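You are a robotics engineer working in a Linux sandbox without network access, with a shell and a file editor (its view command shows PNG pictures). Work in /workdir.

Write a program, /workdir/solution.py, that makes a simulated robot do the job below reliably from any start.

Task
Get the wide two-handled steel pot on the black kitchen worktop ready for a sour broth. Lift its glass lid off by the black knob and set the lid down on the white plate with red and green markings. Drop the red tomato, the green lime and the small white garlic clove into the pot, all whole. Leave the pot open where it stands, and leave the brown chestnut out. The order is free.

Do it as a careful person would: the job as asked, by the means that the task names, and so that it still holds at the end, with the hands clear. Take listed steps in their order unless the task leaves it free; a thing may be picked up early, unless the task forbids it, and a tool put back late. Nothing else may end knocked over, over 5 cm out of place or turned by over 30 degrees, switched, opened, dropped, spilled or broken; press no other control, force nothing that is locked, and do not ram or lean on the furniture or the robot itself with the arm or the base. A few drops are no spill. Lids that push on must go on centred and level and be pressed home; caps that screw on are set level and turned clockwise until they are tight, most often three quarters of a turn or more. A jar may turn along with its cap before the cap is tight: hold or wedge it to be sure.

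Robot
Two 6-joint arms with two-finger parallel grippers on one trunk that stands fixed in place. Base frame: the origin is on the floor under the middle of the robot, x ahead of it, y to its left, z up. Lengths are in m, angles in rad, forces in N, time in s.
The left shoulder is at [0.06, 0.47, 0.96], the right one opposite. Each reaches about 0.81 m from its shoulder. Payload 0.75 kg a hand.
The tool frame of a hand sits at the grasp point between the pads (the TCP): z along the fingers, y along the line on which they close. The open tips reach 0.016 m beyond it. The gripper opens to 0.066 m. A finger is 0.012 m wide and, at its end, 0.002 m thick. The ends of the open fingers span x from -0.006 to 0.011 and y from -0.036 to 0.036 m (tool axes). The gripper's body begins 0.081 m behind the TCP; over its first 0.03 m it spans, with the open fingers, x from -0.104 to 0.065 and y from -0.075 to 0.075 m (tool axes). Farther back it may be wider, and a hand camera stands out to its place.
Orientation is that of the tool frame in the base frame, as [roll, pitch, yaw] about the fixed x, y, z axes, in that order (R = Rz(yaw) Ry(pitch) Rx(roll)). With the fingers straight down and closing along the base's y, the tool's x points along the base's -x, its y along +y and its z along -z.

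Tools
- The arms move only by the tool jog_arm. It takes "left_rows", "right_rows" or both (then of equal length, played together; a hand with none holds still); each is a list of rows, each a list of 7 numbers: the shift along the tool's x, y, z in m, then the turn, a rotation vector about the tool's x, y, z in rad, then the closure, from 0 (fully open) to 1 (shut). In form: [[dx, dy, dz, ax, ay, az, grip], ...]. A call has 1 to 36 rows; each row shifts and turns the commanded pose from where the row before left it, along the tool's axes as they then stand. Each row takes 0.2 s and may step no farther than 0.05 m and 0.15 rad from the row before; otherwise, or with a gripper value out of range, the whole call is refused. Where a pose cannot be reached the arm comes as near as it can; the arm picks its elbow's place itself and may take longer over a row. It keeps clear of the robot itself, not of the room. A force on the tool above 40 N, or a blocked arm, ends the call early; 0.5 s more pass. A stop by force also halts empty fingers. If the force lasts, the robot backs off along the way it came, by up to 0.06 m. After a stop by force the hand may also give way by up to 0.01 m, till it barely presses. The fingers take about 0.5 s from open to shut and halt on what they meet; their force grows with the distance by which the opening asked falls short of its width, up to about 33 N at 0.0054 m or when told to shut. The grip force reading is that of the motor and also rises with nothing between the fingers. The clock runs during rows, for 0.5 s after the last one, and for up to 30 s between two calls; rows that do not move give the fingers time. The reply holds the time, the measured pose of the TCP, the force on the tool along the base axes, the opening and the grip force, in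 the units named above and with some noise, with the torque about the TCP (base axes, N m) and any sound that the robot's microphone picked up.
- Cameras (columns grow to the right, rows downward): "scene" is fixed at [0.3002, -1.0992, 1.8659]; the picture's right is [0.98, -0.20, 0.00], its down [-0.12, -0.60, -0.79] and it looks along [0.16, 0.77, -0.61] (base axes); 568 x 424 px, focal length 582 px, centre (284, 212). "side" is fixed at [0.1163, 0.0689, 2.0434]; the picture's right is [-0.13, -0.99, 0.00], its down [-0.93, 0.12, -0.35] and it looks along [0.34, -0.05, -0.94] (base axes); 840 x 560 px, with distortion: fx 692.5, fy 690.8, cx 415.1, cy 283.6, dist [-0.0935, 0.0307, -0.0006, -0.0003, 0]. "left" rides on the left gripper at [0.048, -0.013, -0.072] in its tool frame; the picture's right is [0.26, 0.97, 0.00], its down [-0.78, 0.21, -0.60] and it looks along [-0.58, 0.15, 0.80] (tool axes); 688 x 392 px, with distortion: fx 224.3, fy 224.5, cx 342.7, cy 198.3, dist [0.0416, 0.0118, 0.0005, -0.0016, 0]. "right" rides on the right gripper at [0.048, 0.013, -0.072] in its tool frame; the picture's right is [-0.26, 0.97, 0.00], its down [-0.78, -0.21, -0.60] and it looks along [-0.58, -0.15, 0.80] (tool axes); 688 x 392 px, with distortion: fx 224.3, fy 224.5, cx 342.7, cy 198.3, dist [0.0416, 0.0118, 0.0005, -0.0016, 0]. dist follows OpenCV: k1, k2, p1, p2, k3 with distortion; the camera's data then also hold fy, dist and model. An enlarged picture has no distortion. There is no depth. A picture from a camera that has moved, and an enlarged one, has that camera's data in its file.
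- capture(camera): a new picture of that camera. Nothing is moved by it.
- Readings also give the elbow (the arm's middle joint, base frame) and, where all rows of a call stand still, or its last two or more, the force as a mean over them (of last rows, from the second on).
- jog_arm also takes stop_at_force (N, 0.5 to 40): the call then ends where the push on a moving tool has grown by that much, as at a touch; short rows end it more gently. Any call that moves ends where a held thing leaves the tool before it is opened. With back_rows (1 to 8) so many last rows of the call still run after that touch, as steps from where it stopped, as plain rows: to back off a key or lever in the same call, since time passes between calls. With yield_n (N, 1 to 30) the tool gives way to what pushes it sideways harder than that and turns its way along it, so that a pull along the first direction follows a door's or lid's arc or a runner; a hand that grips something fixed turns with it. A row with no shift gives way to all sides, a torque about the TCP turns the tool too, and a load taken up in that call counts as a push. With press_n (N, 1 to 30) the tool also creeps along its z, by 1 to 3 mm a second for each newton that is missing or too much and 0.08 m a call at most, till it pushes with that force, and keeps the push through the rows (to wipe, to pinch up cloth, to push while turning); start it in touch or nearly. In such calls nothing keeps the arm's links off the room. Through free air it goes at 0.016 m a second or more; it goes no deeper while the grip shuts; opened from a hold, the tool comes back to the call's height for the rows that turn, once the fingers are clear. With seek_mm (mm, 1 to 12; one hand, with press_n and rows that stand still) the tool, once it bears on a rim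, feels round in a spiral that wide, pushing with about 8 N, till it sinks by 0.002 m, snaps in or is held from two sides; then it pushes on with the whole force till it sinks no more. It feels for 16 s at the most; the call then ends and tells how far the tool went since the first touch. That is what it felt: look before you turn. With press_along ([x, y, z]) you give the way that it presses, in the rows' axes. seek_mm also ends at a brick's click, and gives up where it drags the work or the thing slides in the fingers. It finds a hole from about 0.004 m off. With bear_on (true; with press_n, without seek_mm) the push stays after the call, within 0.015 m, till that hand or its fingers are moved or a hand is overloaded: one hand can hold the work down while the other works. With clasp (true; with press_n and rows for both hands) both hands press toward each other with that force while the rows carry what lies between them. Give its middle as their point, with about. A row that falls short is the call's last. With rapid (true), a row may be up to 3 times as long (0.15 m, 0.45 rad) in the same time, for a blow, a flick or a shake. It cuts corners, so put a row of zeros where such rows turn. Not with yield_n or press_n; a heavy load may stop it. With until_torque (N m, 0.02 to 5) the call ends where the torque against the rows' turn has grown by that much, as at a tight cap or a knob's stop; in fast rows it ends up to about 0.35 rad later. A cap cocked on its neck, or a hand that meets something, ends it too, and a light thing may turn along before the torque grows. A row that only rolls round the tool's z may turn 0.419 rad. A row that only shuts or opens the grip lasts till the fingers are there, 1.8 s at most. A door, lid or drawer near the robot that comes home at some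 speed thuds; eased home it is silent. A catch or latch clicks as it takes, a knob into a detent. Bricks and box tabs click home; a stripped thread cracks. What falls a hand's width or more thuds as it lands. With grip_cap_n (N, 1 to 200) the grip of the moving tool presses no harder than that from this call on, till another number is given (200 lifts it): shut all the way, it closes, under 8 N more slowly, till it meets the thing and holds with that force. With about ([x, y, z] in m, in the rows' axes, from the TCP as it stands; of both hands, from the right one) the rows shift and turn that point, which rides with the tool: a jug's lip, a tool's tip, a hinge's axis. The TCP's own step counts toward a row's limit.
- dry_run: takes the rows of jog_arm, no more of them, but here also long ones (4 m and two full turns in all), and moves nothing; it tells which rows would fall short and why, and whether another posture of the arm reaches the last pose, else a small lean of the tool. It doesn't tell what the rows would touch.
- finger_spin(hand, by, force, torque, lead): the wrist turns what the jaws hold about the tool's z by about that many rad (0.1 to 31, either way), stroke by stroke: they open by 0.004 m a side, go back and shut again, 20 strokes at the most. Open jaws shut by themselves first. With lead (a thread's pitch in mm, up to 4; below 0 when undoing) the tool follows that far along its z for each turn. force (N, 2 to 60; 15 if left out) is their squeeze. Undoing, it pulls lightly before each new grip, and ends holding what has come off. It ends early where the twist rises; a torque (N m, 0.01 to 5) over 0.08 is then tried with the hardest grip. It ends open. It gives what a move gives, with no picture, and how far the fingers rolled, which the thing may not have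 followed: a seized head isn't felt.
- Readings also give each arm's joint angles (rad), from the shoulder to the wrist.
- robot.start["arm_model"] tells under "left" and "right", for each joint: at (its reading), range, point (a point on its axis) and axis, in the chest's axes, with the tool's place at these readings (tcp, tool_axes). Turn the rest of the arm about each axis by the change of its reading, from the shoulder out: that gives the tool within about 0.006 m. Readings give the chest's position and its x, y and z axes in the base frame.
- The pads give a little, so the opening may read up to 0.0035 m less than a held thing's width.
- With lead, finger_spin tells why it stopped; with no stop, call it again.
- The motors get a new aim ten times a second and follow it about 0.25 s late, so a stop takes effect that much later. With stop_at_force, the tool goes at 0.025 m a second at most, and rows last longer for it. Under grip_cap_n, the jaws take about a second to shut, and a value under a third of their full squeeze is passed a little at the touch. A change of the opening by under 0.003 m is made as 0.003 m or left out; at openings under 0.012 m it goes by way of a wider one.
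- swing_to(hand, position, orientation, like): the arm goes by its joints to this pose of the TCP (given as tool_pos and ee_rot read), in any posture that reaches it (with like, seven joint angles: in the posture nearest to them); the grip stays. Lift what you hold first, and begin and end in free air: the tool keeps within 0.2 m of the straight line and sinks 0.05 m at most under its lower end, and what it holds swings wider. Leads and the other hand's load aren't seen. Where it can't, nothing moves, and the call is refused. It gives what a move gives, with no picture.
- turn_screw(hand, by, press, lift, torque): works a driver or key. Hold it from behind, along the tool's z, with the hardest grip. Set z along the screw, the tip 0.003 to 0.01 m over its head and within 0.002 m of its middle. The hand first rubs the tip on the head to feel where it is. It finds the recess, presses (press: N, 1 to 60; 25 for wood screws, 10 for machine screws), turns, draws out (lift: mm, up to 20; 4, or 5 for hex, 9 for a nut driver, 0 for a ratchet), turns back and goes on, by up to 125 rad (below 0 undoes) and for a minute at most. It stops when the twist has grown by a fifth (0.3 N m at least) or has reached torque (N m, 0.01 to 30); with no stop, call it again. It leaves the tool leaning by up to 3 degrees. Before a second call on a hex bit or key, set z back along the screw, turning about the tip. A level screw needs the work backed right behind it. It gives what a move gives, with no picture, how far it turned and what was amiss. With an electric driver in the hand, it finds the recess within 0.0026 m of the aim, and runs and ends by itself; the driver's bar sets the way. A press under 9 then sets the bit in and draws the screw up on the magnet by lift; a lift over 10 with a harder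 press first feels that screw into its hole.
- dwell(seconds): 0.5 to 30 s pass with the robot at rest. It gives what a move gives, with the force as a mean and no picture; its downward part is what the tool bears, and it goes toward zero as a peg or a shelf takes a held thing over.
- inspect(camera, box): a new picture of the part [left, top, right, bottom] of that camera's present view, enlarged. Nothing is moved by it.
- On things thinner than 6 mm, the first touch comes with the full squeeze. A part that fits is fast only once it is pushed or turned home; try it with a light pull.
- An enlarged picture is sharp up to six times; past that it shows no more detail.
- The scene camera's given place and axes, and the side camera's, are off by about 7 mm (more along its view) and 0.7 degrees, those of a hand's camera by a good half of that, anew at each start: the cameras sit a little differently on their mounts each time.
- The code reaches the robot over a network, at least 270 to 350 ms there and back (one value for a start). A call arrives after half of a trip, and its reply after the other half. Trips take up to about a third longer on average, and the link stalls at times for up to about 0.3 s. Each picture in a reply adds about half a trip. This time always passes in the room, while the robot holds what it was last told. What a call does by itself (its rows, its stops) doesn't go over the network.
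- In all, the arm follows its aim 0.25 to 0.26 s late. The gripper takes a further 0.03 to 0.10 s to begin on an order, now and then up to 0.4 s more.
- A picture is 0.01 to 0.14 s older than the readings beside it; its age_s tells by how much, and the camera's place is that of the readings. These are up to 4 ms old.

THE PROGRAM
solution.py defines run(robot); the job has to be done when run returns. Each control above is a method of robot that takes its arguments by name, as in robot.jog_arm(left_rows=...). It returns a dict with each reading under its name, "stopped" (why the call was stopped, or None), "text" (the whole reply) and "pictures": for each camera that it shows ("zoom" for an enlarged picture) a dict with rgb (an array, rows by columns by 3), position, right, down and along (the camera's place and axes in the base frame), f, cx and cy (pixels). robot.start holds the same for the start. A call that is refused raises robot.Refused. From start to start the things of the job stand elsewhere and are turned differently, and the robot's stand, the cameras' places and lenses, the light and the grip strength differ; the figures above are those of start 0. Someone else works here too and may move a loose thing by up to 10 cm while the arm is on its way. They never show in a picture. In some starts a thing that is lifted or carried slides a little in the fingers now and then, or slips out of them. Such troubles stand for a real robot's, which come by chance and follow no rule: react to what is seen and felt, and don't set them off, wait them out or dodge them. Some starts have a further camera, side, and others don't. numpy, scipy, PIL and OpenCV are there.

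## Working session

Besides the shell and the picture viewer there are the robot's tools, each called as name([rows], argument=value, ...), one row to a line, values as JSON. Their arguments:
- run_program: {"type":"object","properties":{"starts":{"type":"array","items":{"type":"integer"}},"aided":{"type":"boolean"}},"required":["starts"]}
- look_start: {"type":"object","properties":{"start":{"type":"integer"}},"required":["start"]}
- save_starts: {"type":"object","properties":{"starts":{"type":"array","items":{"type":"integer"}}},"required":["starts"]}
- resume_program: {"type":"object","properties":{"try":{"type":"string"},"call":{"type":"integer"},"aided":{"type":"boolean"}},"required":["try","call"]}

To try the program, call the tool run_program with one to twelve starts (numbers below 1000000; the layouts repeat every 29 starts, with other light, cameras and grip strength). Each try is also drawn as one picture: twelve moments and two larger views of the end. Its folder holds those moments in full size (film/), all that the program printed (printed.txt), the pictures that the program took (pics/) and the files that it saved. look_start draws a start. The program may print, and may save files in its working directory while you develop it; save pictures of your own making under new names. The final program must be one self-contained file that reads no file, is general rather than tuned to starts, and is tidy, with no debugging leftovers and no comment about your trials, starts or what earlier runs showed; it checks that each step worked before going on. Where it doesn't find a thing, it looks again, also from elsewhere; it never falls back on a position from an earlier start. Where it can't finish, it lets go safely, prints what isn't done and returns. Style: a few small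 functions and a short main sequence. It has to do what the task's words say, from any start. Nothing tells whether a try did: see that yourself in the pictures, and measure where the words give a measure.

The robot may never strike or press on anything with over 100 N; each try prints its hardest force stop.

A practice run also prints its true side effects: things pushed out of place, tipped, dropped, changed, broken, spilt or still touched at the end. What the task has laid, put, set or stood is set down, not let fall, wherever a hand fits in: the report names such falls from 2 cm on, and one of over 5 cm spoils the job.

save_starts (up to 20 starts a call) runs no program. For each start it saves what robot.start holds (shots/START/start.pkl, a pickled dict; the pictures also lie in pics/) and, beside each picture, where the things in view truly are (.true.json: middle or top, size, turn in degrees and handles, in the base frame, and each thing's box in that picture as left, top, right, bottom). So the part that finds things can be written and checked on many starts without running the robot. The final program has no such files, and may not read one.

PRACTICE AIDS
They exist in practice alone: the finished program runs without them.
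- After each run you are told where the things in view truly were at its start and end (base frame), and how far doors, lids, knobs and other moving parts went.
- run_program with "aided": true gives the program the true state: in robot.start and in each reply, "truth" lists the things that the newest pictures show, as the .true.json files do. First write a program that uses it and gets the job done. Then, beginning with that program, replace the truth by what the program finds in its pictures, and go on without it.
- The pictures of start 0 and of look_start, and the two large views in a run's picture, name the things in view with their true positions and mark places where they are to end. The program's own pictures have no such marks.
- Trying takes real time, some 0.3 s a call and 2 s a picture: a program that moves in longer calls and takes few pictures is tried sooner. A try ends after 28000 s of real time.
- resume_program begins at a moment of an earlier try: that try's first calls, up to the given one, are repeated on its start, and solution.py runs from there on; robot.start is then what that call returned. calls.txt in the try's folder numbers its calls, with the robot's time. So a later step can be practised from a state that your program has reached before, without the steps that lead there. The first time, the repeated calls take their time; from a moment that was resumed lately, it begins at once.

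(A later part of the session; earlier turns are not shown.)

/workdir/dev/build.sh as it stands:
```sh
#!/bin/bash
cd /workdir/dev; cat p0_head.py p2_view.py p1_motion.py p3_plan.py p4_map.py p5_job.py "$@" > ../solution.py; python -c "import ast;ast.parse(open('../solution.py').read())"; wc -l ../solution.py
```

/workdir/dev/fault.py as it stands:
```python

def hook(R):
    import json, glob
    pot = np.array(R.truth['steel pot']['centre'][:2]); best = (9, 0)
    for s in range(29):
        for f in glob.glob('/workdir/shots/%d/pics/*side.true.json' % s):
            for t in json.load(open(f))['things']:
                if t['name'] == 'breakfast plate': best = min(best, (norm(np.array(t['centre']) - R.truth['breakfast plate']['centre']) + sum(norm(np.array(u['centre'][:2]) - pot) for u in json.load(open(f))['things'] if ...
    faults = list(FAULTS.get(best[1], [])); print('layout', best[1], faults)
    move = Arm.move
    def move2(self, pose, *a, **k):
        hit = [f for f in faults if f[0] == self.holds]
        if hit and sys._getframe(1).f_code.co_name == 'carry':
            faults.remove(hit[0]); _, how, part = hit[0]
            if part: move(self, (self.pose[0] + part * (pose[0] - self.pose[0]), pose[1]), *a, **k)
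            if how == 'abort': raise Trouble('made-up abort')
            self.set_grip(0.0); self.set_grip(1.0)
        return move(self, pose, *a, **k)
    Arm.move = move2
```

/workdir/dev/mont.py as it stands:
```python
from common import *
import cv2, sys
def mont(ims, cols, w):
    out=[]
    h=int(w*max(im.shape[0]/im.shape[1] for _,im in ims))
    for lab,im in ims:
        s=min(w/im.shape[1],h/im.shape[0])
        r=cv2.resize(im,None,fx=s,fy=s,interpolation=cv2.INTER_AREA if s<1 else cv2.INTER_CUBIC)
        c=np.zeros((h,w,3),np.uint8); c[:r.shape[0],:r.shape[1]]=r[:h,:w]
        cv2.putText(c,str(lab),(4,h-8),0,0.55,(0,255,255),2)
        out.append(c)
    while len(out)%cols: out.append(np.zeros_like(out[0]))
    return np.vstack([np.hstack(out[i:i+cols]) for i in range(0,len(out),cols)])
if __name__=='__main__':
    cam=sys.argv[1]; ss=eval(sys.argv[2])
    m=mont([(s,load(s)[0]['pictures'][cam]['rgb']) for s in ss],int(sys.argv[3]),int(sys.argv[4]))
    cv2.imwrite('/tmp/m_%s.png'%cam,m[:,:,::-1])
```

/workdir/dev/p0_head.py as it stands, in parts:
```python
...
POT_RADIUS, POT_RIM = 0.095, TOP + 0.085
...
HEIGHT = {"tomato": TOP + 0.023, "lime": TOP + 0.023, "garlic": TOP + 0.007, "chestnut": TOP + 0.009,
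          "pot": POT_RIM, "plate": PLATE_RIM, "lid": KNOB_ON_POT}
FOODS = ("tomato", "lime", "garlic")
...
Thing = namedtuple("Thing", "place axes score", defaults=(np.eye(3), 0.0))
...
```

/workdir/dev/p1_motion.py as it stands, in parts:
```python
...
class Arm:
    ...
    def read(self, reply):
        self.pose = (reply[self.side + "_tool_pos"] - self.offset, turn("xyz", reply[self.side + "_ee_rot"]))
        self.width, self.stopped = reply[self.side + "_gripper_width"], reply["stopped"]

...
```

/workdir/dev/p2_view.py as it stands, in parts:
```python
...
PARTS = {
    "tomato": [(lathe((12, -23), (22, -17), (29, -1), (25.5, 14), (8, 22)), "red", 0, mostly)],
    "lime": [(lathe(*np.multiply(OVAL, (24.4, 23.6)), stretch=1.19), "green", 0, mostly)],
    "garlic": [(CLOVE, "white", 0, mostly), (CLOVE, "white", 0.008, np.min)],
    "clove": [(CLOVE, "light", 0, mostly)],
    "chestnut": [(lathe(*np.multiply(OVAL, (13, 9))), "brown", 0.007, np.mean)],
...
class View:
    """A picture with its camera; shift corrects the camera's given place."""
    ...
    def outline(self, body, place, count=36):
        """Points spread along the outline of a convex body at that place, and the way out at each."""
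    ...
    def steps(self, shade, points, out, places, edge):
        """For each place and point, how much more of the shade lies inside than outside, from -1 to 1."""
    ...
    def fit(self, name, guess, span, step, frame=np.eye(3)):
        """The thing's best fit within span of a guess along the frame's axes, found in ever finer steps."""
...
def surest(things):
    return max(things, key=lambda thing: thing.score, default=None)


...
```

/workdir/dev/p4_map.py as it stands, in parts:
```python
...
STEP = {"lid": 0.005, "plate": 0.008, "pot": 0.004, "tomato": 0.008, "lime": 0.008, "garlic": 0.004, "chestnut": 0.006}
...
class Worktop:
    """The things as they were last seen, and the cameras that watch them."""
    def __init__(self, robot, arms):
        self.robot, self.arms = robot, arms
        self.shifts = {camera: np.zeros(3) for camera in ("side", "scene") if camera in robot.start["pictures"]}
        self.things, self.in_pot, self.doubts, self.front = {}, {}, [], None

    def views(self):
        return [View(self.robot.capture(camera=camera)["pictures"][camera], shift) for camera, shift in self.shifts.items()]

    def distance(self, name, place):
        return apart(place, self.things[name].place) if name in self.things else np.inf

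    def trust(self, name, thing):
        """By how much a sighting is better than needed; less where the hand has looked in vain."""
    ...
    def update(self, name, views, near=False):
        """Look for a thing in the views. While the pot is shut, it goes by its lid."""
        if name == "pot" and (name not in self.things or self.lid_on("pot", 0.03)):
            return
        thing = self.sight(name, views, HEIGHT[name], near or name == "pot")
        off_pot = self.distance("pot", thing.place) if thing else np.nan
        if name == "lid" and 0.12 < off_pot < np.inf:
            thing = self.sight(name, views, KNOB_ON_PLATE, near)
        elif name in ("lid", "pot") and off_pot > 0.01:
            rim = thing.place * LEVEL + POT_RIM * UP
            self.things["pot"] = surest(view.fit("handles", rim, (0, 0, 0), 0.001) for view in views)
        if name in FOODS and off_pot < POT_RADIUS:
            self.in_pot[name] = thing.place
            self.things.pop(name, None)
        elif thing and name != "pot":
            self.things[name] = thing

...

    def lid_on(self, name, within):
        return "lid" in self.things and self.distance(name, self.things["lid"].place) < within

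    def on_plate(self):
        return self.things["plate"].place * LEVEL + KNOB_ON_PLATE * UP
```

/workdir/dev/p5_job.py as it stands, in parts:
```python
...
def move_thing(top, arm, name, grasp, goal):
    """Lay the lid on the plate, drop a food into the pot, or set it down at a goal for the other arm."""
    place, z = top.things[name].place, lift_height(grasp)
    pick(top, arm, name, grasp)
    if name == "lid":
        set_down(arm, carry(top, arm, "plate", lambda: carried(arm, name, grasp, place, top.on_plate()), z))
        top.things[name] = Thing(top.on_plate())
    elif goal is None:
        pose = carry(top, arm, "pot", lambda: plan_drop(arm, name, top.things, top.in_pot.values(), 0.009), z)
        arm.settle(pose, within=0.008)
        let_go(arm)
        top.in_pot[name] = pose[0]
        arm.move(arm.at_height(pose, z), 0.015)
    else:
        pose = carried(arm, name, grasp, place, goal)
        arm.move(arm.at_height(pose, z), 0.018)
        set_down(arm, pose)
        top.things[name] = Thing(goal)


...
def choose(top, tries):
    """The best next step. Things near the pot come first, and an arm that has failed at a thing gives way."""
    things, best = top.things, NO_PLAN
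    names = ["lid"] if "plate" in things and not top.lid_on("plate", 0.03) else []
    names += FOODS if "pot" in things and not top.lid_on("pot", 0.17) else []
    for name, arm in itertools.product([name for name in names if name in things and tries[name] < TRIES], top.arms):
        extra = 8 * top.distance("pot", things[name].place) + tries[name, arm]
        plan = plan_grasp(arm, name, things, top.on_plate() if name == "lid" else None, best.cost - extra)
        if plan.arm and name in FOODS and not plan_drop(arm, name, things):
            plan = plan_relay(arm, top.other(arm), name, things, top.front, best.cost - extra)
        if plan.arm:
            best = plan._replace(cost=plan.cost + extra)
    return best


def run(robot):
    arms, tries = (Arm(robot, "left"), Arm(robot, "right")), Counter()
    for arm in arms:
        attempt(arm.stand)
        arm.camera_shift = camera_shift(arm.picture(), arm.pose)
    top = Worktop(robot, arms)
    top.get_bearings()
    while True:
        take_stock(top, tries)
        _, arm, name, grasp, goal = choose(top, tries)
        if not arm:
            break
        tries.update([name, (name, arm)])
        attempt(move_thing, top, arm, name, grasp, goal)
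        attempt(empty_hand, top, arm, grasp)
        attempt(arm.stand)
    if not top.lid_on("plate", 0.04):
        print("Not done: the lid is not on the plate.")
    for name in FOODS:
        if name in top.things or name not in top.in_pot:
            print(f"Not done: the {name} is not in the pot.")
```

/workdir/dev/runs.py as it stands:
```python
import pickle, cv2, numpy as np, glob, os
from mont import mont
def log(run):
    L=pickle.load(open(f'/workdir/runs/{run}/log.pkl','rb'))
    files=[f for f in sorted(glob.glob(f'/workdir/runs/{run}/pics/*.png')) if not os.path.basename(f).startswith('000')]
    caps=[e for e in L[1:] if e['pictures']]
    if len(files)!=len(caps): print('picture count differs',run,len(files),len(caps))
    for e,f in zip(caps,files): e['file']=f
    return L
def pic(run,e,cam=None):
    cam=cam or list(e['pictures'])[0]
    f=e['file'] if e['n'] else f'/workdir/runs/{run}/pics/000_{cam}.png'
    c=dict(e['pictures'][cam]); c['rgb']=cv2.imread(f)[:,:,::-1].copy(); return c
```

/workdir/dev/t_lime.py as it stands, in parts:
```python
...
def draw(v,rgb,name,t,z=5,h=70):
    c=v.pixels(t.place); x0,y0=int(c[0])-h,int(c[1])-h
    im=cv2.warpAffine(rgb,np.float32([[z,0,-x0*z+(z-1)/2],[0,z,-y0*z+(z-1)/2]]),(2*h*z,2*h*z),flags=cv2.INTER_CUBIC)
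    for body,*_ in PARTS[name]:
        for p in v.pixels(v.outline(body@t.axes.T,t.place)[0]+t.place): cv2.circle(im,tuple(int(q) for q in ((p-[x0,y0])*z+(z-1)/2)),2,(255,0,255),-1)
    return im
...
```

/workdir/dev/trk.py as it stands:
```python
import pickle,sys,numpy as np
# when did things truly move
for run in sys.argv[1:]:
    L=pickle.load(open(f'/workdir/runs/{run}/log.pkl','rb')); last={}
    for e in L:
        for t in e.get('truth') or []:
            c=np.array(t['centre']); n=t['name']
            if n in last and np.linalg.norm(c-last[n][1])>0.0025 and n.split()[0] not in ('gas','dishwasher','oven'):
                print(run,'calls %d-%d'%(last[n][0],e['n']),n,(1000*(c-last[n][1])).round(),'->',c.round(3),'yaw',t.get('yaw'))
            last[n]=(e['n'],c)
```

run_program(starts=[0,1,2,5,9,16], aided=true)

```text
start 0: the program ran to its end; ended at 317 s after 145 calls; force stops 0; side effects: none; picture: runs/020_start0/film.png
truly, at the start (base frame, m): steel pot lid middle [0.585, -0.148, 1.028], turned -90.0 degrees; breakfast plate middle [0.59, -0.358, 0.931], turned -90.0 degrees; tomato middle [0.622, 0.056, 0.944], turned -145.0 degrees; steel pot middle [0.585, -0.148, 0.962], turned 0.0 degrees; lime middle [0.52, 0.159, 0.943], turned -116.0 degrees; garlic clove middle [0.497, 0.397, 0.931], turned -63.0 degrees; dishwasher program dial middle [0.5, 0.459, 0.812], turned to 0.0 degrees (shut 0.0, open 240.0); dishwasher power button middle [0.509, 0.522, 0.806], slid to -0.0 (shut 0.0, open 0.002)
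truly, at the end (base frame, m): steel pot lid middle [0.593, -0.36, 0.966], turned -91.0 degrees; breakfast plate middle [0.59, -0.358, 0.931], turned -90.0 degrees; tomato middle [0.52, -0.148, 0.952], turned 56.0 degrees; steel pot middle [0.585, -0.148, 0.962], turned 0.0 degrees; lime middle [0.58, -0.127, 0.947], turned -77.0 degrees; garlic clove middle [0.497, 0.199, 0.928], turned -147.0 degrees; dishwasher program dial middle [0.5, 0.459, 0.812], turned to 0.0 degrees (shut 0.0, open 240.0); dishwasher power button middle [0.509, 0.522, 0.806], slid to -0.0 (shut 0.0, open 0.002)
truly, parts that move: dishwasher program dial turns from 0 (shut) to 240 (open) degrees: 0 at the start, 0 to 0 on the way, 0 at the end; dishwasher power button slides from 0 (shut) to 2 (open) mm: -0 at the start, -0 to -0 on the way, -0 at the end; kitchen top drawer slides from 0 (shut) to 410 (open) mm: 0 at the start, 0 to 0 on the way, 0 at the end; dishwasher start button slides from 0 (shut) to 2 (open) mm: -0 at the start, -0 to -0 on the way, -0 at the end; kettle switch turns from 0 (shut) to 14 (open) degrees: 0 at the start, 0 to 0 on the way, 0 at the end; gas hob front left knob turns from 0 (shut) to 160 (open) degrees: 0 at the start, 0 to 0 on the way, 0 at the end
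layout 0 [('lid', 'lose', 0), ('tomato', 'abort', 0.6), ('garlic', 'lose', 0.4)]
Trouble: the lid slipped out of the fingers
Trouble: made-up abort
Trouble: the garlic slipped out of the fingers
liR liR toL liL toL gaL calls 145 pictures 58 time 315.8 side

start 1: the program ran to its end; ended at 319 s after 151 calls; force stops 2, the hardest at 40 N; side effects: none; picture: runs/020_start1/film.png
truly, at the start (base frame, m): steel pot lid middle [0.6, -0.126, 1.028], turned 93.0 degrees; breakfast plate middle [0.59, -0.376, 0.931], turned -90.0 degrees; tomato middle [0.588, 0.054, 0.944], turned -62.0 degrees; steel pot middle [0.6, -0.126, 0.962], turned -177.0 degrees; lime middle [0.651, 0.253, 0.943], turned -152.0 degrees; garlic clove middle [0.702, 0.34, 0.931], turned 7.0 degrees; dishwasher program dial middle [0.5, 0.459, 0.812], turned to 0.0 degrees (shut 0.0, open 240.0); dishwasher power button middle [0.509, 0.522, 0.806], slid to -0.0 (shut 0.0, open 0.002)
truly, at the end (base frame, m): steel pot lid middle [0.592, -0.384, 0.966], turned 91.0 degrees; breakfast plate middle [0.589, -0.374, 0.931], turned -91.0 degrees; tomato middle [0.553, -0.091, 0.952], turned -118.0 degrees; steel pot middle [0.6, -0.126, 0.962], turned -177.0 degrees; lime middle [0.637, -0.073, 0.947], turned 126.0 degrees; garlic clove middle [0.54, -0.156, 0.931], turned -41.0 degrees
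truly, parts that move: dishwasher program dial turns from 0 (shut) to 240 (open) degrees: 0 at the start, 0 to 0 on the way, 0 at the end; dishwasher power button slides from 0 (shut) to 2 (open) mm: -0 at the start, -0 to -0 on the way, -0 at the end; kitchen top drawer slides from 0 (shut) to 410 (open) mm: 0 at the start, 0 to 0 on the way, 0 at the end; kettle switch turns from 0 (shut) to 14 (open) degrees: 0 at the start, 0 to 0 on the way, 0 at the end
layout 1 [('lid', 'lose', 0.12), ('lime', 'lose', 0.3)]
Trouble: the lid slipped out of the fingers
Trouble: the lime slipped out of the fingers
[call 121 stopped: stopped in row 3 (left hand): the force on the tool passed its limit at 40 N (the readings]
[call 122 stopped: stopped in row 2 (left hand): the force on the tool passed its limit at 40 N (the readings]
liR liR toL liL liL gaL calls 151 pictures 60 time 317.9 side

start 2: the program ran to its end; ended at 253 s after 125 calls; force stops 0; side effects: none; picture: runs/020_start2/film.png
truly, at the start (base frame, m): steel pot lid middle [0.585, -0.092, 1.028], turned -90.0 degrees; breakfast plate middle [0.59, -0.302, 0.931], turned -90.0 degrees; tomato middle [0.632, 0.062, 0.944], turned 3.0 degrees; steel pot middle [0.585, -0.092, 0.962], turned 0.0 degrees; lime middle [0.543, 0.266, 0.943], turned -151.0 degrees; garlic clove middle [0.547, 0.339, 0.931], turned -90.0 degrees; dishwasher program dial middle [0.5, 0.509, 0.812], turned to 0.0 degrees (shut 0.0, open 240.0); dishwasher power button middle [0.509, 0.572, 0.806], slid to -0.0 (shut 0.0, open 0.002)
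truly, at the end (base frame, m): steel pot lid middle [0.588, -0.297, 0.966], turned -89.0 degrees; breakfast plate middle [0.59, -0.302, 0.931], turned -90.0 degrees; tomato middle [0.576, -0.079, 0.948], turned 0.0 degrees; steel pot middle [0.585, -0.092, 0.962], turned 0.0 degrees; lime middle [0.521, -0.075, 0.947], turned 77.0 degrees; garlic clove middle [0.557, -0.157, 0.931], turned -90.0 degrees
truly, parts that move: dishwasher program dial turns from 0 (shut) to 240 (open) degrees: 0 at the start, 0 to 0 on the way, 0 at the end; dishwasher power button slides from 0 (shut) to 2 (open) mm: -0 at the start, -0 to -0 on the way, -0 at the end; kitchen top drawer slides from 0 (shut) to 410 (open) mm: 0 at the start, 0 to 0 on the way, 0 at the end; kettle switch turns from 0 (shut) to 14 (open) degrees: 0 at the start, 0 to 0 on the way, 0 at the end
layout 2 [('lid', 'lose', 0.3)]
Trouble: the lid slipped out of the fingers
liR liR toL liL gaL calls 125 pictures 53 time 251.6 side

start 5: the program ran to its end; ended at 259 s after 124 calls; force stops 0; side effects: steel pot lid was dropped, not set down; steel pot lid was let fall 6 cm into its place; picture: runs/020_start5/film.png
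truly, at the start (base frame, m): steel pot lid middle [0.613, -0.092, 1.028], turned 82.0 degrees; breakfast plate middle [0.59, -0.345, 0.931], turned -90.0 degrees; tomato middle [0.546, 0.13, 0.944], turned 3.0 degrees; steel pot middle [0.613, -0.092, 0.962], turned 172.0 degrees; lime middle [0.642, 0.113, 0.943], turned 106.0 degrees; garlic clove middle [0.577, 0.244, 0.931], turned -108.0 degrees; dishwasher program dial middle [0.5, 0.459, 0.812], turned to 0.0 degrees (shut 0.0, open 240.0); dishwasher power button middle [0.509, 0.522, 0.806], slid to -0.0 (shut 0.0, open 0.002)
truly, at the end (base frame, m): steel pot lid middle [0.607, -0.267, 0.993], turned 84.0 degrees; breakfast plate middle [0.59, -0.345, 0.931], turned -90.0 degrees; tomato middle [0.587, -0.072, 0.948], turned 9.0 degrees; steel pot middle [0.613, -0.092, 0.962], turned 171.0 degrees; lime middle [0.55, -0.119, 0.949], turned 111.0 degrees; garlic clove middle [0.606, -0.014, 0.934], turned -154.0 degrees; dishwasher program dial middle [0.5, 0.459, 0.812], turned to 0.0 degrees (shut 0.0, open 240.0); dishwasher power button middle [0.509, 0.522, 0.806], slid to -0.0 (shut 0.0, open 0.002)
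truly, parts that move: dishwasher program dial turns from 0 (shut) to 240 (open) degrees: 0 at the start, 0 to 0 on the way, 0 at the end; dishwasher power button slides from 0 (shut) to 2 (open) mm: -0 at the start, -0 to -0 on the way, -0 at the end; kitchen top drawer slides from 0 (shut) to 410 (open) mm: 0 at the start, 0 to 0 on the way, 0 at the end; dishwasher start button slides from 0 (shut) to 2 (open) mm: -0 at the start, -0 to -0 on the way, -0 at the end; kettle switch turns from 0 (shut) to 14 (open) degrees: 0 at the start, 0 to 0 on the way, 0 at the end
layout 5 [('lid', 'lose', 0.55)]
Trouble: the lid slipped out of the fingers
Trouble: the lid is not where it was seen
Not done: the lid is not on the plate.
liR toL gaL liL liR calls 124 pictures 56 time 258.5 side

start 9: the program ran to its end; ended at 287 s after 121 calls; force stops 0; side effects: steel pot lid was dropped, not set down; steel pot lid was let fall 9 cm into its place; picture: runs/020_start9/film.png
truly, at the start (base frame, m): steel pot lid middle [0.607, -0.09, 1.028], turned -87.0 degrees; breakfast plate middle [0.59, -0.31, 0.931], turned -90.0 degrees; tomato middle [0.627, 0.155, 0.944], turned 162.0 degrees; steel pot middle [0.607, -0.09, 0.962], turned 3.0 degrees; lime middle [0.626, 0.317, 0.943], turned 100.0 degrees; garlic clove middle [0.502, 0.323, 0.931], turned -10.0 degrees
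truly, at the end (base frame, m): steel pot lid middle [0.59, -0.29, 0.966], turned -91.0 degrees; breakfast plate middle [0.59, -0.31, 0.931], turned -90.0 degrees; tomato middle [0.594, -0.074, 0.948], turned 149.0 degrees; steel pot middle [0.607, -0.088, 0.962], turned 4.0 degrees; lime middle [0.541, -0.092, 0.947], turned 66.0 degrees; garlic clove middle [0.65, -0.021, 0.931], turned 46.0 degrees
truly, parts that move: kitchen top drawer slides from 0 (shut) to 410 (open) mm: 0 at the start, 0 to 0 on the way, 0 at the end; dishwasher start button slides from 0 (shut) to 2 (open) mm: -0 at the start, -0 to -0 on the way, -0 at the end; kettle switch turns from 0 (shut) to 14 (open) degrees: 0 at the start, 0 to 0 on the way, 0 at the end; dishwasher program dial turns from 0 (shut) to 240 (open) degrees: 0 at the start, 0 to 0 on the way, 0 at the end; dishwasher power button slides from 0 (shut) to 2 (open) mm: -0 at the start, -0 to -0 on the way, -0 at the end
layout 9 [('lid', 'lose', 0.85), ('garlic', 'lose', 0.75)]
Trouble: the lid slipped out of the fingers
Trouble: the garlic slipped out of the fingers
liR toL gaL gaL liL calls 121 pictures 51 time 285.6 side

start 16: the program ran to its end; ended at 345 s after 158 calls; force stops 0; side effects: none; picture: runs/020_start16/film.png
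truly, at the start (base frame, m): steel pot lid middle [0.585, -0.028, 1.028], turned -90.0 degrees; breakfast plate middle [0.599, -0.296, 0.931], turned -45.0 degrees; tomato middle [0.549, 0.166, 0.944], turned -146.0 degrees; steel pot middle [0.585, -0.028, 0.962], turned 0.0 degrees; lime middle [0.56, 0.322, 0.943], turned -90.0 degrees; garlic clove middle [0.644, 0.36, 0.931], turned -15.0 degrees
truly, at the end (base frame, m): steel pot lid middle [0.6, -0.305, 0.966], turned -91.0 degrees; breakfast plate middle [0.599, -0.296, 0.931], turned -45.0 degrees; tomato middle [0.598, -0.003, 0.948], turned -155.0 degrees; steel pot middle [0.585, -0.029, 0.962], turned 0.0 degrees; lime middle [0.537, -0.015, 0.947], turned -139.0 degrees; garlic clove middle [0.583, 0.045, 0.931], turned -64.0 degrees; dishwasher program dial middle [0.5, 0.459, 0.812], turned to 0.0 degrees (shut 0.0, open 240.0)
truly, parts that move: dishwasher program dial turns from 0 (shut) to 240 (open) degrees: 0 at the start, 0 to 0 on the way, 0 at the end; kitchen top drawer slides from 0 (shut) to 410 (open) mm: 0 at the start, 0 to 0 on the way, 0 at the end; kettle switch turns from 0 (shut) to 14 (open) degrees: 0 at the start, 0 to 0 on the way, 0 at the end
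layout 16 [('lid', 'abort', 0.7), ('tomato', 'lose', 0.0), ('lime', 'lose', 0.9)]
Trouble: made-up abort
Trouble: the tomato is not where it was seen
Trouble: the tomato slipped out of the fingers
Trouble: the lime slipped out of the fingers
liR liR toL toL toL liL gaL calls 158 pictures 64 time 343.3 side
```

```bash
cd /workdir/dev; sed -n '/STEP left garlic/,$p' ../runs/020_start0/notes.txt | cut -c1-200 | tail -16; python trk.py 020_start5 020_start1 020_start2 | grep lid; awk '/STEP right lid/{n++} n>=2' ../runs/020_start5/notes.txt | grep -E "lid|LOOK|STEP" | cut -c1-200 | head; grep "see lid" ../runs/020_start5/notes.txt | cut -c1-120;  awk '/STEP right lid/{n++} n==2' ../runs/020_start2/notes.txt | grep -E "lid|LOOK|STEP|GRIP" | cut -c1-200 | head -12
python - <<'E'
from runs import *
ims=[]
L=log('020_start0'); e=[e for e in L if 'side' in e['pictures']][-1]; ims.append(cv2.resize(cv2.imread(e['file'])[60:260,250:620],None,fx=2,fy=2))
L=log('020_start5'); e=[e for e in L if 'side' in e['pictures']][-1]; ims.append(cv2.resize(cv2.imread(e['file'])[60:260,400:770],None,fx=2,fy=2))
e=[e for e in L if e.get('tag') and e['tag'][1]=='lid' and e['pictures']][-1]; b=[cv2.resize(cv2.imread(e['file']),(740,400))]
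e=[e for e in L if 'scene' in e['pictures']][-1]; b.append(cv2.resize(cv2.imread(e['file'])[130:330,190:560],None,fx=2,fy=2))
cv2.imwrite('/tmp/m.png',np.vstack([np.hstack(ims),np.hstack(b)]))
E
```

```text
[136]   move l move2 [0.502, 0.399, 1.06] err [-0.2, -0.6, 3.4] bend 1.58 sag [1, 11, -13, 6, 15, -4] w 0.0166
[137]   move l move2 [0.513, 0.188, 1.062] err [0.6, 3.4, -10.7] bend 1.79 sag [0, 16, -4, 27, -10, -21] w 0.0166
[138] says: heard: thud
[138] GRIP left 0.0 w 0.0659 [0.514, 0.192, 1.049]
[139] GRIP left 1.0 w 0.0000 [0.514, 0.192, 1.048]
[140]   move l move2 [0.53, -0.126, 1.06] err [-0.8, 1.1, -11.5] bend 0.59 sag [0, 16, -4, 27, -10, -21] w 0.0000
[141] GRIP left 0.0 w 0.0659 [0.529, -0.126, 1.049]
[142]   move l move2 [0.515, -0.107, 1.12] err [-1.1, -2.7, -14.4] bend 0.57 sag [-1, 36, -14, 6, 18, 7] w 0.0659
[143]   move l move2 [0.391, 0.469, 1.173] err [-7.8, -1.3, 10.0] bend 1.83 sag [-12, -2, -8, 19, 12, -15] w 0.0659
[145]   see lid ([0.597, -0.351, 0.989], 0.61, [3.9, 9.1, -1.0]) 
[145]   see plate ([0.581, -0.353, 0.942], 0.44, [-8.7, 4.7, 0.0]) 
[145]   see pot ([0.586, -0.149, 1.005], 0.55, [0.6, -1.1, 0.0]) 
[145]   see tomato NONE in pot
[145]   see lime ([0.585, -0.13, 0.943], 0.43, [5.3, -3.2, -4.0]) in pot
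[145]   see garlic NONE in pot
[145]   see chestnut ([0.701, 0.136, 0.929], 0.76, [2.5, 2.8, 0.0]) 
020_start5 calls 20-21 steel pot lid [ 1.  0. 32.] -> [ 0.615 -0.093  1.06 ] yaw 81.0
020_start5 calls 21-22 steel pot lid [ -12. -141.    4.] -> [ 0.603 -0.234  1.064] yaw 81.0
020_start5 calls 22-23 steel pot lid [ -1. -33. -71.] -> [ 0.602 -0.267  0.993] yaw 79.0
020_start5 calls 104-105 steel pot lid [5. 0. 0.] -> [ 0.607 -0.267  0.993] yaw 84.0
020_start1 calls 20-21 steel pot lid [ 3.  1. 32.] -> [ 0.603 -0.125  1.06 ] yaw 93.0
020_start1 calls 21-22 steel pot lid [ 0. -1.  8.] -> [ 0.603 -0.126  1.068] yaw 93.0
020_start1 calls 22-23 steel pot lid [  0. -33.   1.] -> [ 0.603 -0.159  1.069] yaw 92.0
020_start1 calls 23-24 steel pot lid [ -2.  13. -37.] -> [ 0.601 -0.146  1.032] yaw 90.0
020_start1 calls 43-44 steel pot lid [ 2. -2. 36.] -> [ 0.602 -0.146  1.068] yaw 90.0
020_start1 calls 44-45 steel pot lid [ -11. -232.    4.] -> [ 0.591 -0.378  1.072] yaw 90.0
020_start1 calls 47-48 steel pot lid [ -2.  -7. -92.] -> [ 0.588 -0.385  0.98 ] yaw 90.0
020_start1 calls 48-49 steel pot lid [  3.   2. -14.] -> [ 0.591 -0.383  0.966] yaw 91.0
020_start2 calls 20-21 steel pot lid [ 1.  0. 32.] -> [ 0.586 -0.091  1.06 ] yaw -90.0
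020_start2 calls 21-22 steel pot lid [ 0. -2.  7.] -> [ 0.586 -0.093  1.067] yaw -90.0
020_start2 calls 22-23 steel pot lid [  0. -61.   5.] -> [ 0.586 -0.154  1.072] yaw -90.0
020_start2 calls 23-24 steel pot lid [  0.   2. -38.] -> [ 0.586 -0.152  1.034] yaw -89.0
020_start2 calls 43-44 steel pot lid [-1. -1. 35.] -> [ 0.587 -0.153  1.069] yaw -89.0
020_start2 calls 44-45 steel pot lid [   1. -143.    3.] -> [ 0.588 -0.296  1.072] yaw -89.0
020_start2 calls 47-48 steel pot lid [  1.   1. -78.] -> [ 0.589 -0.296  0.994] yaw -88.0
020_start2 calls 48-49 steel pot lid [ -2.   0. -28.] -> [ 0.587 -0.296  0.966] yaw -88.0
[99] STEP right lid goal [0.594, -0.349, 0.989] tilt 58 bend 1.48 room 0.034 front 0.484 cpu 0.0
[103]   see lid ([0.619, -0.281, 0.989], 0.38, [17.0, -13.6, -28.0]) 
[104] LOOK knob [0.665, -0.321, 0.973] score 0.34 range 0.240 from guess [45.9, -40.3, -16.0] ('from truth', [63.2, -54.2, -44.0])
[106] LOOK knob [0.638, -0.278, 0.982] score 0.28 range 0.166 from guess [18.6, 2.8, -7.1] ('from truth', [30.9, -11.2, -35.1])
[110]   see lid NONE 
[112]   see lid NONE 
[114]   see lid NONE 
[116]   see lid NONE 
[119]   see lid NONE 
[121]   see lid NONE 
[8]   see lid ([0.616, -0.095, 1.052], 0.64, [3.5, -3.3, 0.0]) 
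[12]   see lid ([0.617, -0.095, 1.052], 0.65, [3.8, -3.0, 0.0]) 
[30]   see lid ([0.619, -0.281, 0.989], 0.39, [17.3, -13.9, -28.0]) 
[34]   see lid ([0.619, -0.281, 0.989], 0.39, [17.3, -13.9, -28.0]) 
[53]   see lid ([0.619, -0.281, 0.989], 0.38, [17.3, -13.9, -28.0]) 
[57]   see lid ([0.619, -0.281, 0.989], 0.39, [17.3, -13.9, -28.0]) 
[76]   see lid ([0.619, -0.281, 0.989], 0.38, [17.3, -13.9, -28.0]) 
[80]   see lid ([0.619, -0.281, 0.989], 0.39, [17.0, -13.9, -28.0]) 
[99]   see lid ([0.619, -0.281, 0.989], 0.38, [17.3, -13.9, -28.0]) 
[103]   see lid ([0.619, -0.281, 0.989], 0.38, [17.0, -13.6, -28.0]) 
[110]   see lid NONE 
[112]   see lid NONE 
[114]   see lid NONE 
[116]   see lid NONE 
[119]   see lid NONE 
[121]   see lid NONE 
[123]   see lid NONE 
[31] STEP right lid goal [0.586, -0.303, 0.989] tilt 58 bend 1.04 room 0.034 front 0.480 cpu 0.1
[35]   see lid ([0.584, -0.158, 1.052], 0.45, [-1.9, -5.8, -6.0]) 
[36] LOOK knob [0.586, -0.159, 1.065] score 0.42 range 0.201 from guess [2.5, -1.4, 13.2] ('from truth', [0.2, -7.2, 7.2])
[38] LOOK knob [0.582, -0.152, 1.051] score 0.38 range 0.145 from guess [-1.4, 5.9, -1.0] ('from truth', [-3.6, 0.0, -7.0])
[40] LOOK knob [0.583, -0.156, 1.051] score 0.37 range 0.115 from guess [-0.4, 1.4, -1.3] ('from truth', [-2.6, -4.5, -7.3])
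[42] GRIP right 1.0 w 0.0420 [0.586, -0.156, 1.054]
[43] GRIP right 1.0 w 0.0420 [0.587, -0.156, 1.054]
[51] GRIP right 0.0 w 0.0658 [0.587, -0.302, 0.98]
[56]   see lid ([0.581, -0.299, 0.989], 0.44, [-7.1, -1.7, -1.0]) 
[56] STEP left tomato goal None tilt 45 bend 0.67 room 0.026 front 0.480 cpu 0.7
[60]   see lid ([0.581, -0.299, 0.989], 0.44, [-7.1, -1.7, -1.0]) 
[61] LOOK tomato [0.635, 0.061, 0.952] score 0.59 range 0.200 from guess [11.1, -0.9, 8.8] ('from truth', [2.6, -1.2, 8.8])
```

View /tmp/m.png

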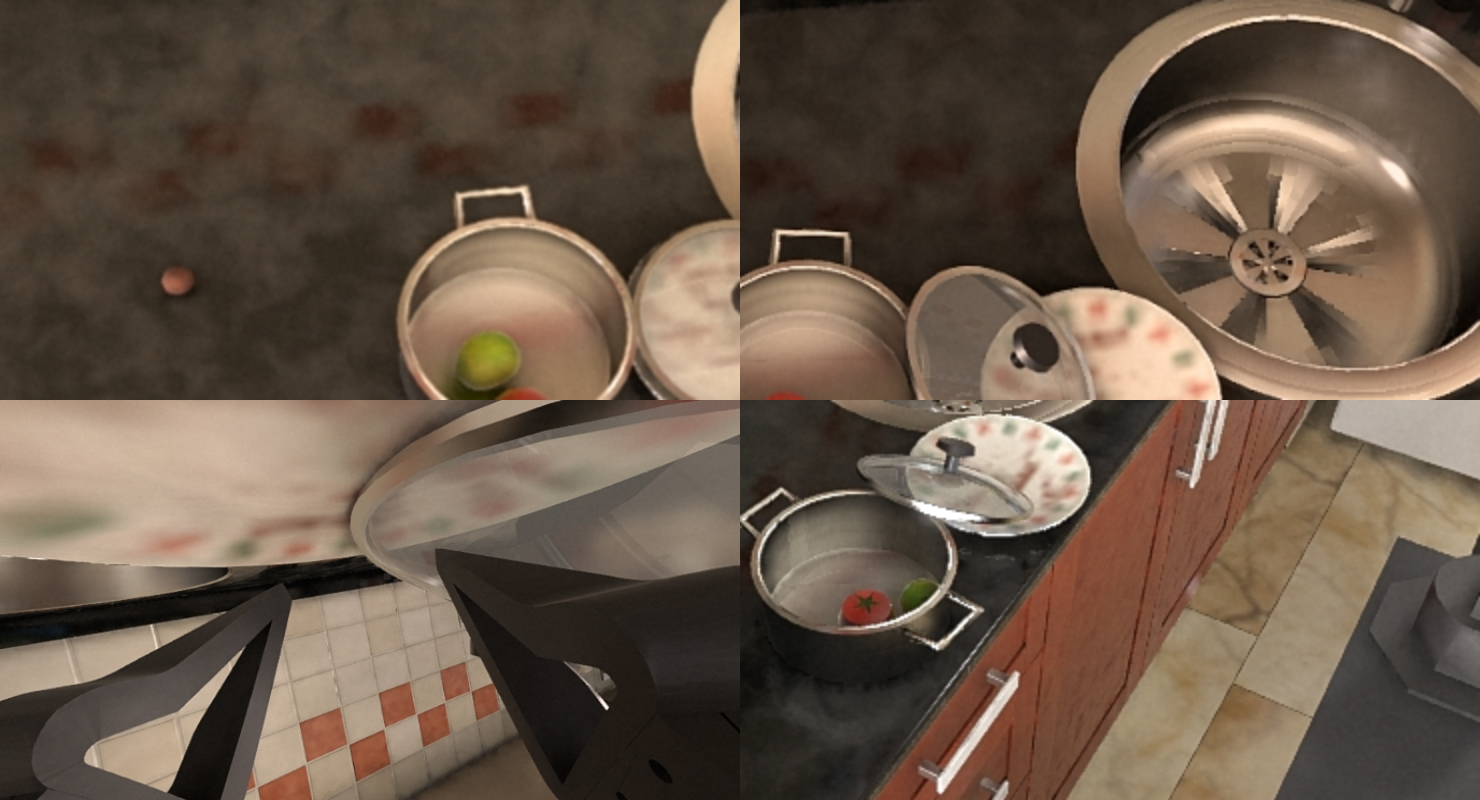

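```bash
cd /workdir/dev; cat > t_edge.py <<'E'
from t_lime import *
L=log('020_start0'); ims=[]
for cam in ('side','scene'):
  for e in ([e for e in L[1:] if cam in e['pictures']][0],[e for e in L if cam in e['pictures']][-1]):
    p=pic('020_start0',e); v=View(p); g=np.array([0.497,0.199 if e['n']>100 else 0.397,0.927])
    t=v.fit('garlic',g,(0.03,0.03,0),0.004); print(cam,e['n'],t.place.round(3),t.score,[round(float(pool(v.steps(sh,*v.outline(b,t.place),t.place[None],ed),1)[0]),2) for b,sh,ed,pool in PARTS['garlic']])
    ims.append(draw(v,p['rgb'],'garlic',t,z=8,h=20))
cv2.imwrite('/tmp/m.png',np.hstack(ims)[:,:,::-1])
E
python t_edge.py
```

```text
side 5 [0.506 0.398 0.927] 0.5053009986877441 [0.51, 0.51]
side 144 [0.506 0.197 0.927] 0.5297420620918274 [0.5, 0.62]
scene 6 [0.474 0.412 0.927] 0.07324707508087158 [0.34, -0.02]
scene 145 [0.49  0.17  0.927] 0.28098249435424805 [0.36, 0.26]
```

View /tmp/m.png

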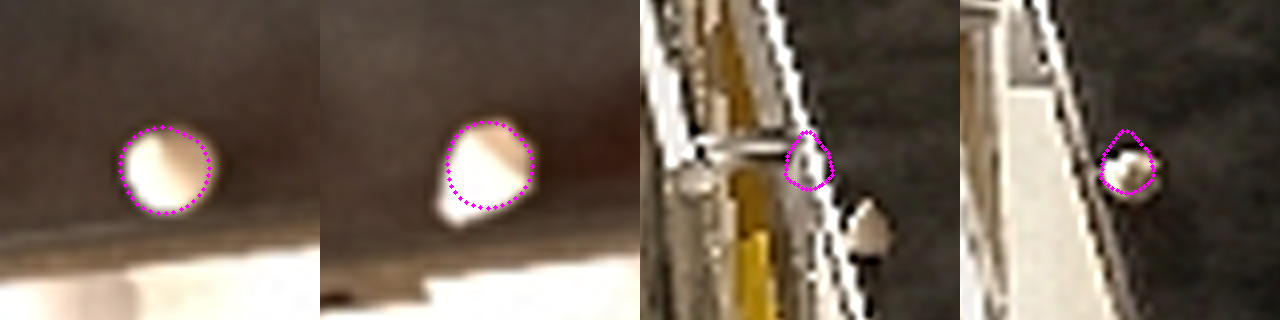

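```bash
cd /workdir/dev; cat > t_fp.py <<'E'
from runs import *
import sys
exec(''.join(open(f).read() for f in ('p0_head.py','p2_view.py','p1_motion.py','p3_plan.py','p4_map.py','p5_job.py')))
class Rb: pass
out={}
for d in sorted(glob.glob('/workdir/runs/01[2-9]_*/log.pkl')):
    run=d.split('/')[-2]; L=log(run); truth={}
    for e in L:
        for t in e.get('truth') or []: truth[t['name']]=t
    r=Rb(); r.start=dict(pictures={}); top=Worktop(r,[]); top.front=0.53 if int(run.split('start')[1])%29 in (24,26) else 0.48
    top.things={'pot':Thing(np.array(truth['steel pot']['centre'])),'plate':Thing(np.array(truth['breakfast plate']['centre']))}
    for cam in ('side','scene','left','right'):
        es=[e for e in L[1:] if cam in e['pictures'] and (cam in('side','scene') or 'search' in e['stack'])]
        for e in es[-1:] if cam in('side','scene') else es:
            v=View(pic(run,e))
            for name in FOODS:
                found=[v.fit(name,np.array([top.front+.14,y,HEIGHT[name]]),(0.155,0.075,0),STEP[name]) for y in np.arange(-0.525,0.6,0.15)]
                found=[t for t in found if top.trust(name,t)>-1 and top.distance('pot',t.place)>POT_RADIUS]
                t=surest(found)
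                if t: out.setdefault((name,cam),[]).append((round(float(t.score),2),run[-9:],t.place[:2].round(2).tolist()))
for k,v in out.items(): print(k,len(v),'median',np.median([x[0] for x in v]),sorted(v)[::-1][:4])
E
export OMP_NUM_THREADS=1 OPENBLAS_NUM_THREADS=1; time python t_fp.py
```

```text
('tomato', 'side') 40 median 0.08 [(0.14, 'start1001', [0.72, -0.6]), (0.13, '2_start18', [0.48, -0.08]), (0.12, '4_start32', [0.46, 0.57]), (0.11, 'start2002', [0.46, -0.59])]
('lime', 'side') 40 median 0.11 [(0.16, '_start555', [0.49, -0.37]), (0.16, '4_start51', [0.49, -0.29]), (0.16, '4_start47', [0.5, 0.02]), (0.15, '2_start18', [0.5, -0.27])]
('garlic', 'side') 40 median 0.22 [(0.51, 'art123456', [0.47, 0.58]), (0.45, '4_start40', [0.77, 0.43]), (0.4, '9_start53', [0.71, -0.24]), (0.4, '2_start26', [0.83, 0.38])]
('tomato', 'scene') 46 median 0.1 [(0.32, '4_start36', [0.66, -0.17]), (0.22, 'art900009', [0.57, -0.19]), (0.21, '2_start24', [0.51, -0.03]), (0.2, 'start3003', [0.55, -0.13])]
('lime', 'scene') 46 median 0.13 [(0.27, 'art123456', [0.54, -0.27]), (0.27, '4_start47', [0.56, 0.16]), (0.18, 'art900009', [0.6, -0.17]), (0.17, 'tart40004', [0.69, -0.18])]
('garlic', 'scene') 46 median 0.265 [(0.46, '4_start51', [0.69, 0.05]), (0.39, 'art345678', [0.73, -0.3]), (0.36, 'tart50005', [0.76, -0.16]), (0.36, '3_start17', [0.57, -0.22])]
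('tomato', 'left') 3 median 0.22 [(0.34, 'art900009', [0.64, -0.17]), (0.22, 'art900009', [0.52, -0.43]), (0.14, 'art900009', [0.48, 0.18])]
('lime', 'left') 3 median 0.21 [(0.22, 'art900009', [0.71, -0.23]), (0.21, 'art900009', [0.74, -0.16]), (0.12, 'art900009', [0.54, 0.14])]
('garlic', 'left') 3 median 0.07 [(0.12, 'art900009', [0.77, -0.55]), (0.07, 'art900009', [0.47, 0.3]), (0.02, 'art900009', [0.51, 0.2])]
('tomato', 'right') 3 median 0.07 [(0.09, 'art900009', [0.48, 0.3]), (0.07, 'art900009', [0.68, -0.42]), (0.06, 'art900009', [0.69, 0.15])]
('lime', 'right') 3 median 0.15 [(0.29, 'art900009', [0.76, 0.09]), (0.15, 'art900009', [0.47, 0.31]), (0.1, 'art900009', [0.49, 0.0])]
('garlic', 'right') 3 median 0.16 [(0.31, 'art900009', [0.52, 0.33]), (0.16, 'art900009', [0.51, 0.01]), (0.02, 'art900009', [0.6, 0.04])]
real	1m38.472s
user	1m38.849s
sys	0m1.392s
```

```bash
cd /workdir/dev; python - <<'E'
s=open('p4_map.py').read()
s=s.replace('''        self.things, self.in_pot, self.doubts, self.front = {}, {}, [], None
''','''        self.things, self.in_pot, self.doubts, self.front, self.lid_laid = {}, {}, [], None, False
''')
s=s.replace('''        """Look for a thing in the views. While the pot is shut, it goes by its lid."""
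        if name == "pot" and (name not in self.things or self.lid_on("pot", 0.03)):
            return
''','''        """Look for a thing in the views, unless the lid covers it. The shut pot goes by its lid."""
        if self.covered(name) or name == "pot" and name not in self.things:
            return
''')
s=s.replace('''    def lid_on(self, name, within):
        return "lid" in self.things and self.distance(name, self.things["lid"].place) < within
''','''    def covered(self, name, within=0.03):
        """Whether the lid lies on the pot or on the plate."""
        return name in ("pot", "plate") and "lid" in self.things and self.distance(name, self.things["lid"].place) < within

    def lid_done(self):
        return self.lid_laid and self.covered("plate")
''')
open('p4_map.py','w').write(s)
s=open('p5_job.py').read()
s=s.replace('top.things[name] = Thing(top.on_plate())','top.things[name], top.lid_laid = Thing(top.on_plate()), True')
s=s.replace('not top.lid_on("plate", 0.03)','not top.lid_done()').replace('top.lid_on("pot", 0.17)','top.covered("pot", 0.17)').replace('not top.lid_on("plate", 0.04)','not top.lid_done()')
s=s.replace("the lid is not on the plate.","the lid has not been set down on the plate.")
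open('p5_job.py','w').write(s)
E
grep -n lid_on p*.py; cat dropside.py; cat > faults2.py <<'E'
FAULTS = {9: [('lid', 'lose', 0.9)], 23: [('garlic', 'lose', 0.1)], 20: [('tomato', 'lose', 0.0)]}
E
./build.sh rec.py dropside.py fault.py faults2.py
```

```text
def DROP_SIDE(robot): return True
832 ../solution.py
```

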